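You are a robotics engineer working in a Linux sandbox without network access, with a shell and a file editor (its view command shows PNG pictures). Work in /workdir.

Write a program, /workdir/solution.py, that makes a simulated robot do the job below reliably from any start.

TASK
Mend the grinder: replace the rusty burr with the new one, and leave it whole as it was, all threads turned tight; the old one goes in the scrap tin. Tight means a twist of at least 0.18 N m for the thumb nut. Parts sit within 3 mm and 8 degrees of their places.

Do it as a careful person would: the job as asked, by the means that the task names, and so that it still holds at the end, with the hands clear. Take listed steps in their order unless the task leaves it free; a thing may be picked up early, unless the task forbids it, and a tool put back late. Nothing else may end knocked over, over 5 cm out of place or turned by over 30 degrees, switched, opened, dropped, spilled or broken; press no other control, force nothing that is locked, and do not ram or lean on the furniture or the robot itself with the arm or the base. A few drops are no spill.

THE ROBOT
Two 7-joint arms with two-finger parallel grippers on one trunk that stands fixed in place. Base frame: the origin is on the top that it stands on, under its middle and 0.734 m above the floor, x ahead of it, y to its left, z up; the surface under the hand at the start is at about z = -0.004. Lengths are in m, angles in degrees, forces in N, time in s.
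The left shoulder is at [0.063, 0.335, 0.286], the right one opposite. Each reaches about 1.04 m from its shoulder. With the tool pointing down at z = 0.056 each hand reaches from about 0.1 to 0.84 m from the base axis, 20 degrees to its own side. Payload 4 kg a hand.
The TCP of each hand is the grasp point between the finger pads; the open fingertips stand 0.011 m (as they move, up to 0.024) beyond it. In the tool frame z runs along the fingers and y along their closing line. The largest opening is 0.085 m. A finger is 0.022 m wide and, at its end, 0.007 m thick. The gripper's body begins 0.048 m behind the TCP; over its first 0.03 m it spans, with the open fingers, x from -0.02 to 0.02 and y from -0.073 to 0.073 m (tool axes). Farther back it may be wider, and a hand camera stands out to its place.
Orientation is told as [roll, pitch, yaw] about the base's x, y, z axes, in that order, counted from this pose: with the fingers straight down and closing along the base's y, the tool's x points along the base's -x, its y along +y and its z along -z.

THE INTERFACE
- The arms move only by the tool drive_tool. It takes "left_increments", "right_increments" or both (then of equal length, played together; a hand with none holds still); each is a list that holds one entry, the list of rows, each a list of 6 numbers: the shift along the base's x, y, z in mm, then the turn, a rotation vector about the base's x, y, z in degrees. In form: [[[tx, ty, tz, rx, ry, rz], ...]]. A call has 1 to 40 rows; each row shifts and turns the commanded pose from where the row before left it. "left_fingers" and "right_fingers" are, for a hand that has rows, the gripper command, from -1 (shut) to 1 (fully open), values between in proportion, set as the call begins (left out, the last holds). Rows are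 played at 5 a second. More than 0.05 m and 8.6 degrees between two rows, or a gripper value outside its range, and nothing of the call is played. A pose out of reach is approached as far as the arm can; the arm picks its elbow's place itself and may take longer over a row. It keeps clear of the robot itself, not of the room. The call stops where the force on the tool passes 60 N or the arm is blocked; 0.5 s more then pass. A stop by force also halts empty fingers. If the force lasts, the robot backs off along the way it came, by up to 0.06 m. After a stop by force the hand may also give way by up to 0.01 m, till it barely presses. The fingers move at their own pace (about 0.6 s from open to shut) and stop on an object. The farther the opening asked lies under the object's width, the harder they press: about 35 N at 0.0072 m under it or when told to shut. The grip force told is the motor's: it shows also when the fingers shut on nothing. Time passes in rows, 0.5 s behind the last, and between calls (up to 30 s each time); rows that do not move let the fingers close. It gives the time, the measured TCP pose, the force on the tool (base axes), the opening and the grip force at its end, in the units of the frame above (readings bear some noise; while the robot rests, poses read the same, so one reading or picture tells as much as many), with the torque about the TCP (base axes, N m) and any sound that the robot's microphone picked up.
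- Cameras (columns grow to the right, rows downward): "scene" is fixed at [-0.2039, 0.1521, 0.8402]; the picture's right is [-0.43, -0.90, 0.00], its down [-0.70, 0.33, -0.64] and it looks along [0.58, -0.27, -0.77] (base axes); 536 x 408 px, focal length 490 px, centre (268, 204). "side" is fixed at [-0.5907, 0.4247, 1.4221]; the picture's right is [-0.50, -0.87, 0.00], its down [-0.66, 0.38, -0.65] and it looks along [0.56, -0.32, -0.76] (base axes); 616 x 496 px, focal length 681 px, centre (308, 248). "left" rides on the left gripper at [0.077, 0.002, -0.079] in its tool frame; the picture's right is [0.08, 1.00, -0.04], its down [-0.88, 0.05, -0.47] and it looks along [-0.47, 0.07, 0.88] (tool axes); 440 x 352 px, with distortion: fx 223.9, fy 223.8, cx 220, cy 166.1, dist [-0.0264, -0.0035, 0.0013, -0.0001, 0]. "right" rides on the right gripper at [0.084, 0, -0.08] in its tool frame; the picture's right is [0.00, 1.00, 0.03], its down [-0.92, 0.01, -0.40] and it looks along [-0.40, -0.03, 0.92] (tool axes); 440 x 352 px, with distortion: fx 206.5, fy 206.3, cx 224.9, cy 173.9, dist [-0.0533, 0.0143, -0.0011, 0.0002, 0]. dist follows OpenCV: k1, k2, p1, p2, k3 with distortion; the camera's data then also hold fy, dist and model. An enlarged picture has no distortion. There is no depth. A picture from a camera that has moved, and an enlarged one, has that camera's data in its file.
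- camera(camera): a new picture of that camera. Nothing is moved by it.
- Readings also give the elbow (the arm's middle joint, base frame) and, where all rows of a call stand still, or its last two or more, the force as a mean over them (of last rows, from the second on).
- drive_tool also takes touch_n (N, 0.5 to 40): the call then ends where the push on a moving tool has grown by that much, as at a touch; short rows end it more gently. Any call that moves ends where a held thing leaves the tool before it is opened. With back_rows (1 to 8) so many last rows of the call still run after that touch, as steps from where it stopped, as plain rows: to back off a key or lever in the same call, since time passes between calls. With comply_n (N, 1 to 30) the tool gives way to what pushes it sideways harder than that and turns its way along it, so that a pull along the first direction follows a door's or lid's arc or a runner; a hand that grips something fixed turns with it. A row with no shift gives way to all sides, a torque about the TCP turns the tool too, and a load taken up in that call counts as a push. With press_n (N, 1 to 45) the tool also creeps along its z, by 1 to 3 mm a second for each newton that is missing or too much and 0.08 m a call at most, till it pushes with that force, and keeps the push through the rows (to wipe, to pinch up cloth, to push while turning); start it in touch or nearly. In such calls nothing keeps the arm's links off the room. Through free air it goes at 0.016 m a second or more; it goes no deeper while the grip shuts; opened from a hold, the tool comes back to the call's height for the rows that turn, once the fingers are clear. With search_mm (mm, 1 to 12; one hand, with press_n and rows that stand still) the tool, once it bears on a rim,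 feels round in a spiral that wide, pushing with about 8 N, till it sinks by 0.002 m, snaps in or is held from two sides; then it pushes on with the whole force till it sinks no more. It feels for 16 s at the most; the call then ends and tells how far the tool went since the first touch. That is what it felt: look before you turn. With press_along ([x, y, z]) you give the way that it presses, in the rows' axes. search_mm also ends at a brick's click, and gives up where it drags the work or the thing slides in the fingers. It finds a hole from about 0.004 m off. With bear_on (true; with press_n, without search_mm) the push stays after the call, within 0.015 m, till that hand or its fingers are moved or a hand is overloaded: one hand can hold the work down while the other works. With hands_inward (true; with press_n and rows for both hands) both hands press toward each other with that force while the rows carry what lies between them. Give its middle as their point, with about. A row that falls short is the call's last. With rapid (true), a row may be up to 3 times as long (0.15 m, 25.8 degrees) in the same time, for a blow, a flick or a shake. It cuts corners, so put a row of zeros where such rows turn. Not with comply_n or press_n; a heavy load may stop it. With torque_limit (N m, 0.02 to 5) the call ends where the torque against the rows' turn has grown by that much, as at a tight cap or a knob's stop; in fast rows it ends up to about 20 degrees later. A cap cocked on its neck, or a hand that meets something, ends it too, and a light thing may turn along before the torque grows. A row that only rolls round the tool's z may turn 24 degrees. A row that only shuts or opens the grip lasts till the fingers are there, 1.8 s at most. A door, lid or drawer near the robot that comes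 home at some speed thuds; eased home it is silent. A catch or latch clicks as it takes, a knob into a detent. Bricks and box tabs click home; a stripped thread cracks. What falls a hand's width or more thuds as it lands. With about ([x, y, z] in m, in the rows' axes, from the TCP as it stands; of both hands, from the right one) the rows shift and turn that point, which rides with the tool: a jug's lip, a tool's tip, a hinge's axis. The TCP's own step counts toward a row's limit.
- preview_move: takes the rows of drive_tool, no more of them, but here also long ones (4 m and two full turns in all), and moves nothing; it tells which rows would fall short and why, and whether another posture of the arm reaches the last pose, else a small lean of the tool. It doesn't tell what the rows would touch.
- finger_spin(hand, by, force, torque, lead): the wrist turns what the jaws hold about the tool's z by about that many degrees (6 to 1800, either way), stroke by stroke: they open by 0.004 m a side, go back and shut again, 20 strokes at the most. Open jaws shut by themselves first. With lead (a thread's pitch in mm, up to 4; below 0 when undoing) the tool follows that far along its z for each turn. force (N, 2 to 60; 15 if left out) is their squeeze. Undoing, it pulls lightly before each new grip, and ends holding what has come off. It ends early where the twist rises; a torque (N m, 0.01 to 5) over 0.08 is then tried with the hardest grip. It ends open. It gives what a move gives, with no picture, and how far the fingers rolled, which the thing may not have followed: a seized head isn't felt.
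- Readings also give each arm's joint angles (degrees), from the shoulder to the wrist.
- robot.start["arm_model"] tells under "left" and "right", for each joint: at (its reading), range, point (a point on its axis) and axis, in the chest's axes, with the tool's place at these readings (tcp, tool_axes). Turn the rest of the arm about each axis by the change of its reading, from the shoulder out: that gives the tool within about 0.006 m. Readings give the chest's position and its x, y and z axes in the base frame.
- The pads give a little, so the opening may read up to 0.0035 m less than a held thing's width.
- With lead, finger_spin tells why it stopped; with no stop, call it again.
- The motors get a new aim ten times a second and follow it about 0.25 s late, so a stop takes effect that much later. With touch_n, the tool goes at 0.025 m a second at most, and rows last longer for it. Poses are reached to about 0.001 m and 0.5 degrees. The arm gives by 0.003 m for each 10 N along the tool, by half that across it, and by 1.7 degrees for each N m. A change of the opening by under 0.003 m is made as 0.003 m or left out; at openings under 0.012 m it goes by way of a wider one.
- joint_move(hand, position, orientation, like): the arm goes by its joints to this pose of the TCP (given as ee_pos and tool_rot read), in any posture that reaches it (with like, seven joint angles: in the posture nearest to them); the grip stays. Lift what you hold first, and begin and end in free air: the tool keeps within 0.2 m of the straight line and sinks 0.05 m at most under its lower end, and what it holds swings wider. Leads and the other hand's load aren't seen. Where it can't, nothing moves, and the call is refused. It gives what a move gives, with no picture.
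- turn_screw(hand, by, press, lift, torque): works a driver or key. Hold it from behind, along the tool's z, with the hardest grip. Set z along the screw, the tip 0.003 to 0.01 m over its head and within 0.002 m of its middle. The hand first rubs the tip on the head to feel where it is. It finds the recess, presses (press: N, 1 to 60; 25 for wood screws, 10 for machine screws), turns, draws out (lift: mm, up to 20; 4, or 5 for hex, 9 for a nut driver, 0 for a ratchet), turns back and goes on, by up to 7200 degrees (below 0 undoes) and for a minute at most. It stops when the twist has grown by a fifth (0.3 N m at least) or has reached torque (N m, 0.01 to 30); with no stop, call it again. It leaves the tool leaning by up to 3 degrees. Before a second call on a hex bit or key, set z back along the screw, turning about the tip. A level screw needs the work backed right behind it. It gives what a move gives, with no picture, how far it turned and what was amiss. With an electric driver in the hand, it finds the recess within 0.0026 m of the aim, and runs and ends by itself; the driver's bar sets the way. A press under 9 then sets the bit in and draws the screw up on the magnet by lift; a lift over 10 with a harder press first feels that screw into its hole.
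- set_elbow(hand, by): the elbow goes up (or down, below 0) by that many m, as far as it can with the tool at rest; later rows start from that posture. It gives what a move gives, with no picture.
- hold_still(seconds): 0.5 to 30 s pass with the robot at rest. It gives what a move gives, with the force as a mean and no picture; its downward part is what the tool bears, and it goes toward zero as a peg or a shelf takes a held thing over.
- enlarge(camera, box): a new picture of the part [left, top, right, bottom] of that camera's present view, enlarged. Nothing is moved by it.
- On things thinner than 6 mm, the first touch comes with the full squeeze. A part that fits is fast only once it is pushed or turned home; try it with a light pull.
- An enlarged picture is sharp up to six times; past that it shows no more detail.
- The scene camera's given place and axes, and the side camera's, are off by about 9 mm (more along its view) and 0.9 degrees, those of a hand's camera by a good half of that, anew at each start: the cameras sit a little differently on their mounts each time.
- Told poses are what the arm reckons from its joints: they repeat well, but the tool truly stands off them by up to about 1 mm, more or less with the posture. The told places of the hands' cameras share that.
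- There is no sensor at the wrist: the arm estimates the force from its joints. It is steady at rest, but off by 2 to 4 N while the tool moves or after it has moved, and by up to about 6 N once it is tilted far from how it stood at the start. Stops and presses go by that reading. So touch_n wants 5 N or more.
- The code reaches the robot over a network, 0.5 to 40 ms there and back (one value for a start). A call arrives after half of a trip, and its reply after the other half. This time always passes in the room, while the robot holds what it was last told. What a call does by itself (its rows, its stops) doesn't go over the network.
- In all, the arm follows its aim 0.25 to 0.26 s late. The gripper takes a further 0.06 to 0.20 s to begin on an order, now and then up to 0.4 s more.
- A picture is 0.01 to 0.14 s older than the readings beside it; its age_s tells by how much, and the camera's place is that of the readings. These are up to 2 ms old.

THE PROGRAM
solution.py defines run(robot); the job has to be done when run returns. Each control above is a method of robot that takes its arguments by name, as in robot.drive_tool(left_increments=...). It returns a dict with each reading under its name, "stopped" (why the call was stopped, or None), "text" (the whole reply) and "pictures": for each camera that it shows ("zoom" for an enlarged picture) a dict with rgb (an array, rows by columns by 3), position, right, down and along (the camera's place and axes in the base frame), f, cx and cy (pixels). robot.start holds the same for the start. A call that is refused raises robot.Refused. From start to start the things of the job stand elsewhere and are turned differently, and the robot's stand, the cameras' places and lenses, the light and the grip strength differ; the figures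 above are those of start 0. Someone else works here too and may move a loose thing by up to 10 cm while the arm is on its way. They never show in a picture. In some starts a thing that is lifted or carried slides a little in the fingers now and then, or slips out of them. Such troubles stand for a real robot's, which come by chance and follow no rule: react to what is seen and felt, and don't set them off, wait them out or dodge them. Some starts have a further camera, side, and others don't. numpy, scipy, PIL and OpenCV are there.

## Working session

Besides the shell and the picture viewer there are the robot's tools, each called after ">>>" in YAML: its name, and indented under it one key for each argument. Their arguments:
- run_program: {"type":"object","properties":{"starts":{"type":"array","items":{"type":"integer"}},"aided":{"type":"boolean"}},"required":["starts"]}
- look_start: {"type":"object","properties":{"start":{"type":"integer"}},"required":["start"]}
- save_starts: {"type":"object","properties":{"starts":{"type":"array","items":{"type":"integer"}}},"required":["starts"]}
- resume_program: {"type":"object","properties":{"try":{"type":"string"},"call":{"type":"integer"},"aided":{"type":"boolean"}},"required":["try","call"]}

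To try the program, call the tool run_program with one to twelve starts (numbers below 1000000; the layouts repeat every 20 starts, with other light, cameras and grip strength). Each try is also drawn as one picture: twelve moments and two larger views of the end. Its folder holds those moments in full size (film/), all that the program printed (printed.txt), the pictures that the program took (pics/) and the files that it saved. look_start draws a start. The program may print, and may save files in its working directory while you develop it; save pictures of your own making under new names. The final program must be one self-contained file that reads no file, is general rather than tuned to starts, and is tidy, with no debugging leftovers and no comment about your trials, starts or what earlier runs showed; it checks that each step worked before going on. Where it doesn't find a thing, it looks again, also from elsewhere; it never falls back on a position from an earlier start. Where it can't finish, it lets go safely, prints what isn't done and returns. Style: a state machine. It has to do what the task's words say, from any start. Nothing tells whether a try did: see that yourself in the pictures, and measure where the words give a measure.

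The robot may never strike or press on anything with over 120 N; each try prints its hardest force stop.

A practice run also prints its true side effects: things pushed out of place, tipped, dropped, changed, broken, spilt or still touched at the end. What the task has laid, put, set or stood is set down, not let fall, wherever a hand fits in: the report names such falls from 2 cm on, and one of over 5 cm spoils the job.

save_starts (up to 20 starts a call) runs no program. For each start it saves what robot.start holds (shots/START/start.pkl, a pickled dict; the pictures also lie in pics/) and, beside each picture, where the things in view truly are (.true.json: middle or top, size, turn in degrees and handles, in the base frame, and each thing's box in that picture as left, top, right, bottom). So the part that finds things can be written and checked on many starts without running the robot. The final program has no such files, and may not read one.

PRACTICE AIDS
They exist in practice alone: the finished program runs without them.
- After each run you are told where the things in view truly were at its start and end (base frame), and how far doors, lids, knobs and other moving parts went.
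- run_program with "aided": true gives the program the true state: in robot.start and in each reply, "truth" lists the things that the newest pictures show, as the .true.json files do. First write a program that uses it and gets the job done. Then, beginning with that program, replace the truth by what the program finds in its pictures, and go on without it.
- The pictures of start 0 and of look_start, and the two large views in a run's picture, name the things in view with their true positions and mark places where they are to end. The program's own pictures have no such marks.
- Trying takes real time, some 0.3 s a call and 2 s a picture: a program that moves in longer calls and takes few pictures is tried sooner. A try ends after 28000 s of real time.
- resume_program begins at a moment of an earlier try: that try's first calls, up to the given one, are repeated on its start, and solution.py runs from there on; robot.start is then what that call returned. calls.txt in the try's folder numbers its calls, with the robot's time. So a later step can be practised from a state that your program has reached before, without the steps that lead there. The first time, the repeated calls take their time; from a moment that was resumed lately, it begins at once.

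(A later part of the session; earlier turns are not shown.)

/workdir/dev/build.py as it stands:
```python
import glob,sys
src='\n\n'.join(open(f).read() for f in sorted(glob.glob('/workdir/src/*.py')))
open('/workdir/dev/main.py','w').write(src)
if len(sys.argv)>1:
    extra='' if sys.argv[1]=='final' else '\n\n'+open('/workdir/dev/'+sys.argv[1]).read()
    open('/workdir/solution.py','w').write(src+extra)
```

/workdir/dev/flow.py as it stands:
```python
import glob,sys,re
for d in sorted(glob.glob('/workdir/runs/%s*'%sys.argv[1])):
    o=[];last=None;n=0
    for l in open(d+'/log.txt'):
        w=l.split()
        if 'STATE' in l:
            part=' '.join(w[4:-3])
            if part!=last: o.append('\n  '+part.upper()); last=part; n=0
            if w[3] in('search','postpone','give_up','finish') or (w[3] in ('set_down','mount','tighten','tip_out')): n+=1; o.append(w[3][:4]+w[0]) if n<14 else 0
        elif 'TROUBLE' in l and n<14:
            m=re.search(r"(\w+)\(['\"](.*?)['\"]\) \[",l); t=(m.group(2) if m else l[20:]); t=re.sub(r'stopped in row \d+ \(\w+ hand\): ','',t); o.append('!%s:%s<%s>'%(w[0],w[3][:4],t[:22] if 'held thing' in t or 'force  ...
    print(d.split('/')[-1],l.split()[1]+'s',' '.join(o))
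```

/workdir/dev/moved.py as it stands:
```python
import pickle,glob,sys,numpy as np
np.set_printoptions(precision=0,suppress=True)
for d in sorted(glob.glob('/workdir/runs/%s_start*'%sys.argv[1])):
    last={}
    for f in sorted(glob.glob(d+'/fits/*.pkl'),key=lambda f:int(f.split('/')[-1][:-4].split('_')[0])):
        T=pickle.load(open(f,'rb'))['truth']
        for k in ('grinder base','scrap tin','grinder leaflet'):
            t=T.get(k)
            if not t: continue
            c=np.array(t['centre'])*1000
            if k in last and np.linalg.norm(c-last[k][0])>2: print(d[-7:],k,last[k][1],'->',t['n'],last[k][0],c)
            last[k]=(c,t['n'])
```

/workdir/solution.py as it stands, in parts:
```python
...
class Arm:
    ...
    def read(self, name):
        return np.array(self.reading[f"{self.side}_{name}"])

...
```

>>> run_program:
  starts: [94,95,96,98,99,101,102,103,106,107]
  aided: true

```text
start 94: the program ran to its end; ended at 830 s after 453 calls; force stops 0; side effects: none; picture: runs/032_start94/film.png
truly, at the start (base frame, m): grinder base middle [0.557, 0.024, 0.089], turned 86.0 degrees; burr middle [0.418, -0.26, 0.016], turned 69.0 degrees; brass hopper middle [0.557, 0.024, 0.119], turned 86.0 degrees; grinder crank middle [0.56, 0.063, 0.172], turned 86.0 degrees; thumb nut middle [0.557, 0.024, 0.178], turned -82.0 degrees; rusty burr middle [0.557, 0.024, 0.099], turned 86.0 degrees; scrap top [0.398, 0.195, 0.001], turned 92.0 degrees; scrap tin middle [0.398, 0.195, 0.011], turned 92.0 degrees; grinder leaflet middle [0.217, 0.014, 0.13], turned 88.0 degrees
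truly, at the end (base frame, m): grinder base middle [0.557, 0.024, 0.089], turned 86.0 degrees; burr middle [0.557, 0.024, 0.099], turned 53.0 degrees; brass hopper middle [0.557, 0.024, 0.119], turned 85.0 degrees; grinder crank middle [0.561, 0.063, 0.173], turned 84.0 degrees; thumb nut middle [0.557, 0.024, 0.178], turned -171.0 degrees; rusty burr middle [0.399, 0.195, 0.02], turned -125.0 degrees; scrap top [0.398, 0.195, 0.001], turned 92.0 degrees
The grinder is mended.

start 95: the program ran to its end; ended at 1391 s after 700 calls; force stops 0; side effects: none; picture: runs/032_start95/film.png
truly, at the start (base frame, m): grinder base middle [0.229, -0.022, 0.086], turned -90.0 degrees; burr middle [0.186, 0.217, 0.013], turned -97.0 degrees; brass hopper middle [0.229, -0.022, 0.116], turned -90.0 degrees; grinder crank middle [0.229, -0.061, 0.17], turned -90.0 degrees; thumb nut middle [0.229, -0.022, 0.175], turned -90.0 degrees; rusty burr middle [0.229, -0.022, 0.096], turned -90.0 degrees; scrap top [0.168, -0.199, -0.002], turned -105.0 degrees; grinder leaflet middle [0.47, 0.069, 0.127], turned -97.0 degrees; scrap tin middle [0.168, -0.199, 0.007], turned -105.0 degrees
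truly, at the end (base frame, m): grinder base middle [0.228, -0.024, 0.086], turned -92.0 degrees; burr middle [0.228, -0.024, 0.096], turned -82.0 degrees; brass hopper middle [0.228, -0.024, 0.116], turned -92.0 degrees; grinder crank middle [0.226, -0.063, 0.17], turned -93.0 degrees; thumb nut middle [0.228, -0.024, 0.175], turned 126.0 degrees; rusty burr middle [0.169, -0.198, 0.017], turned -151.0 degrees; scrap top [0.168, -0.199, -0.002], turned -105.0 degrees
The grinder is mended.

start 96: the program ran to its end; ended at 2737 s after 1295 calls; force stops 0; side effects: none; picture: runs/032_start96/film.png
truly, at the start (base frame, m): grinder base middle [0.169, -0.081, 0.086], turned -127.0 degrees; burr middle [0.201, 0.167, 0.013], turned -63.0 degrees; brass hopper middle [0.169, -0.081, 0.115], turned -127.0 degrees; grinder crank middle [0.145, -0.113, 0.169], turned -127.0 degrees; thumb nut middle [0.169, -0.081, 0.174], turned -127.0 degrees; rusty burr middle [0.169, -0.081, 0.095], turned -127.0 degrees; scrap top [0.186, -0.269, -0.002], turned -74.0 degrees; grinder leaflet middle [0.487, 0.024, 0.127], turned -106.0 degrees
truly, at the end (base frame, m): grinder base middle [0.174, -0.078, 0.086], turned -132.0 degrees; burr middle [0.174, -0.079, 0.095], turned -38.0 degrees; brass hopper middle [0.174, -0.079, 0.115], turned -132.0 degrees; grinder crank middle [0.147, -0.107, 0.169], turned -133.0 degrees; thumb nut middle [0.174, -0.078, 0.174], turned 12.0 degrees; rusty burr middle [0.184, -0.279, 0.017], turned 11.0 degrees; scrap top [0.187, -0.276, -0.002], turned -77.0 degrees
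The grinder is mended.

start 98: the program ran to its end; ended at 4803 s after 1886 calls; force stops 0; side effects: none; picture: runs/032_start98/film.png
truly, at the start (base frame, m): grinder base middle [0.054, -0.188, 0.081], turned -104.0 degrees; burr middle [0.234, 0.109, 0.009], turned -106.0 degrees; brass hopper middle [0.054, -0.188, 0.11], turned -104.0 degrees; grinder crank middle [0.044, -0.226, 0.162], turned -104.0 degrees; thumb nut middle [0.054, -0.188, 0.169], turned 168.0 degrees; rusty burr middle [0.054, -0.188, 0.09], turned -104.0 degrees; scrap top [0.222, -0.338, -0.006], turned -83.0 degrees; grinder leaflet middle [0.468, -0.098, 0.123], turned -107.0 degrees; scrap tin middle [0.222, -0.338, 0.003], turned -83.0 degrees
truly, at the end (base frame, m): grinder base middle [0.053, -0.188, 0.081], turned -104.0 degrees; burr middle [0.234, 0.109, 0.009], turned -106.0 degrees; brass hopper middle [0.295, -0.007, 0.029], turned -14.0 degrees; grinder crank middle [0.044, -0.267, 0.0], turned -171.0 degrees; thumb nut middle [0.234, -0.108, -0.001], turned -65.0 degrees; rusty burr middle [0.223, -0.338, 0.013], turned -119.0 degrees; scrap top [0.222, -0.338, -0.006], turned -83.0 degrees; grinder leaflet middle [0.468, -0.098, 0.123], turned -107.0 degrees
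Not done: crank to the table; new burr to the grinder; hopper to the grinder; crank to the grinder; thumb nut to the grinder

start 99: the program ran to its end; ended at 2133 s after 1620 calls; force stops 0; side effects: none; picture: runs/032_start99/film.png
truly, at the start (base frame, m): grinder base middle [0.204, -0.018, 0.091], turned -48.0 degrees; burr middle [0.181, 0.234, 0.015], turned -104.0 degrees; brass hopper middle [0.204, -0.018, 0.122], turned -48.0 degrees; grinder crank middle [0.231, -0.049, 0.179], turned -48.0 degrees; thumb nut middle [0.204, -0.018, 0.184], turned -48.0 degrees; rusty burr middle [0.204, -0.018, 0.101], turned -48.0 degrees; scrap top [0.166, -0.192, 0.0], turned -88.0 degrees; grinder leaflet middle [0.423, -0.035, 0.128], turned -91.0 degrees
truly, at the end (base frame, m): grinder base middle [0.204, -0.018, 0.091], turned -48.0 degrees; burr middle [0.181, 0.234, 0.015], turned -104.0 degrees; brass hopper middle [0.184, 0.142, 0.036], turned 1.0 degrees; grinder crank middle [0.275, 0.123, 0.011], turned -75.0 degrees; thumb nut middle [0.083, 0.142, 0.005], turned 63.0 degrees; rusty burr middle [0.061, 0.42, 0.01], turned -44.0 degrees; scrap top [0.166, -0.192, 0.0], turned -88.0 degrees; grinder leaflet middle [0.423, -0.035, 0.128], turned -91.0 degrees
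Not done: rusty burr to the tin; new burr to the grinder; hopper to the grinder; crank to the grinder; thumb nut to the grinder

start 101: the program ran to its end; ended at 984 s after 516 calls; force stops 0; side effects: ml burr old was dropped, not set down; picture: runs/032_start101/film.png
truly, at the start (base frame, m): grinder base middle [0.246, 0.026, 0.095], turned -131.0 degrees; burr middle [0.238, 0.226, 0.018], turned -54.0 degrees; brass hopper middle [0.246, 0.026, 0.127], turned -131.0 degrees; grinder crank middle [0.218, -0.006, 0.182], turned -131.0 degrees; thumb nut middle [0.246, 0.026, 0.191], turned -58.0 degrees; rusty burr middle [0.246, 0.026, 0.106], turned -131.0 degrees; scrap top [0.25, -0.194, 0.002], turned -60.0 degrees; grinder leaflet middle [0.52, 0.006, 0.131], turned -91.0 degrees
truly, at the end (base frame, m): grinder base middle [0.246, 0.026, 0.095], turned -131.0 degrees; burr middle [0.246, 0.026, 0.106], turned -86.0 degrees; brass hopper middle [0.246, 0.026, 0.127], turned 110.0 degrees; grinder crank middle [0.218, -0.005, 0.184], turned -132.0 degrees; thumb nut middle [0.246, 0.026, 0.19], turned -14.0 degrees; rusty burr middle [0.235, -0.218, 0.016], turned -117.0 degrees; scrap top [0.25, -0.194, 0.002], turned -59.0 degrees
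The grinder is mended.

start 102: the program ran to its end; ended at 1762 s after 862 calls; force stops 0; side effects: none; picture: runs/032_start102/film.png
truly, at the start (base frame, m): grinder base middle [0.469, 0.017, 0.089], turned 111.0 degrees; burr middle [0.431, -0.191, 0.011], turned 81.0 degrees; brass hopper middle [0.469, 0.017, 0.12], turned 111.0 degrees; grinder crank middle [0.454, 0.056, 0.176], turned 111.0 degrees; thumb nut middle [0.469, 0.017, 0.185], turned -153.0 degrees; rusty burr middle [0.469, 0.017, 0.099], turned 111.0 degrees; scrap top [0.407, 0.19, -0.004], turned 79.0 degrees; grinder leaflet middle [0.207, -0.016, 0.124], turned 100.0 degrees; scrap tin middle [0.407, 0.19, 0.005], turned 79.0 degrees
truly, at the end (base frame, m): grinder base middle [0.469, 0.017, 0.089], turned 111.0 degrees; burr middle [0.47, 0.016, 0.099], turned 112.0 degrees; brass hopper middle [0.469, 0.016, 0.12], turned 109.0 degrees; grinder crank middle [0.455, 0.056, 0.178], turned 110.0 degrees; thumb nut middle [0.469, 0.017, 0.183], turned -26.0 degrees; rusty burr middle [0.405, 0.189, 0.016], turned 129.0 degrees; scrap top [0.407, 0.19, -0.004], turned 79.0 degrees
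The grinder is mended.

start 103: the program ran to its end; ended at 1196 s after 601 calls; force stops 0; side effects: none; picture: runs/032_start103/film.png
truly, at the start (base frame, m): grinder base middle [0.603, 0.042, 0.087], turned 94.0 degrees; burr middle [0.478, -0.188, 0.011], turned 86.0 degrees; brass hopper middle [0.603, 0.042, 0.118], turned 94.0 degrees; grinder crank middle [0.601, 0.083, 0.172], turned 93.0 degrees; thumb nut middle [0.603, 0.042, 0.18], turned 107.0 degrees; rusty burr middle [0.603, 0.042, 0.097], turned 94.0 degrees; scrap top [0.429, 0.214, -0.004], turned 86.0 degrees; grinder leaflet middle [0.204, 0.016, 0.124], turned 89.0 degrees; scrap tin middle [0.429, 0.214, 0.005], turned 86.0 degrees
truly, at the end (base frame, m): grinder base middle [0.602, 0.042, 0.087], turned 94.0 degrees; burr middle [0.602, 0.042, 0.097], turned 115.0 degrees; brass hopper middle [0.603, 0.042, 0.118], turned -148.0 degrees; grinder crank middle [0.6, 0.083, 0.174], turned 92.0 degrees; thumb nut middle [0.602, 0.042, 0.179], turned 89.0 degrees; rusty burr middle [0.429, 0.213, 0.015], turned 109.0 degrees; scrap top [0.429, 0.214, -0.004], turned 86.0 degrees
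The grinder is mended.

start 106: the program ran to its end; ended at 1918 s after 942 calls; force stops 0; side effects: ml hopper on the floor; picture: runs/032_start106/film.png
truly, at the start (base frame, m): grinder base middle [0.211, -0.025, 0.087], turned 63.0 degrees; burr middle [0.114, -0.172, 0.013], turned 104.0 degrees; brass hopper middle [0.211, -0.025, 0.118], turned 63.0 degrees; grinder crank middle [0.23, 0.01, 0.173], turned 63.0 degrees; thumb nut middle [0.211, -0.025, 0.178], turned 63.0 degrees; rusty burr middle [0.211, -0.025, 0.097], turned 63.0 degrees; scrap top [0.022, 0.195, -0.002], turned 63.0 degrees
truly, at the end (base frame, m): grinder base middle [0.212, -0.026, 0.087], turned 63.0 degrees; burr middle [0.212, -0.026, 0.097], turned 33.0 degrees; brass hopper middle [1.564, 0.798, -0.701], turned -78.0 degrees; grinder crank middle [0.207, 0.094, 0.009], turned -30.0 degrees; thumb nut middle [0.156, 0.139, 0.003], turned 154.0 degrees; rusty burr middle [0.022, 0.197, 0.017], turned 64.0 degrees; scrap top [0.018, 0.197, -0.002], turned 66.0 degrees
Not done: hopper to the grinder; crank to the grinder; thumb nut to the grinder

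start 107: the program ran to its end; ended at 899 s after 465 calls; force stops 0; side effects: none; picture: runs/032_start107/film.png
truly, at the start (base frame, m): grinder base middle [0.488, 0.008, 0.088], turned 118.0 degrees; burr middle [0.482, -0.125, 0.011], turned 87.0 degrees; brass hopper middle [0.488, 0.008, 0.119], turned 118.0 degrees; grinder crank middle [0.468, 0.045, 0.176], turned 118.0 degrees; thumb nut middle [0.488, 0.008, 0.182], turned 118.0 degrees; rusty burr middle [0.488, 0.008, 0.098], turned 118.0 degrees; scrap top [0.38, 0.268, -0.005], turned 89.0 degrees; scrap tin middle [0.38, 0.268, 0.004], turned 89.0 degrees; grinder leaflet middle [0.196, -0.003, 0.124], turned 100.0 degrees
truly, at the end (base frame, m): grinder base middle [0.487, 0.008, 0.088], turned 118.0 degrees; burr middle [0.487, 0.008, 0.098], turned -49.0 degrees; brass hopper middle [0.487, 0.008, 0.119], turned -5.0 degrees; grinder crank middle [0.469, 0.045, 0.176], turned 116.0 degrees; thumb nut middle [0.487, 0.008, 0.182], turned 65.0 degrees; rusty burr middle [0.381, 0.268, 0.015], turned 149.0 degrees; scrap top [0.38, 0.268, -0.005], turned 89.0 degrees
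The grinder is mended.
```

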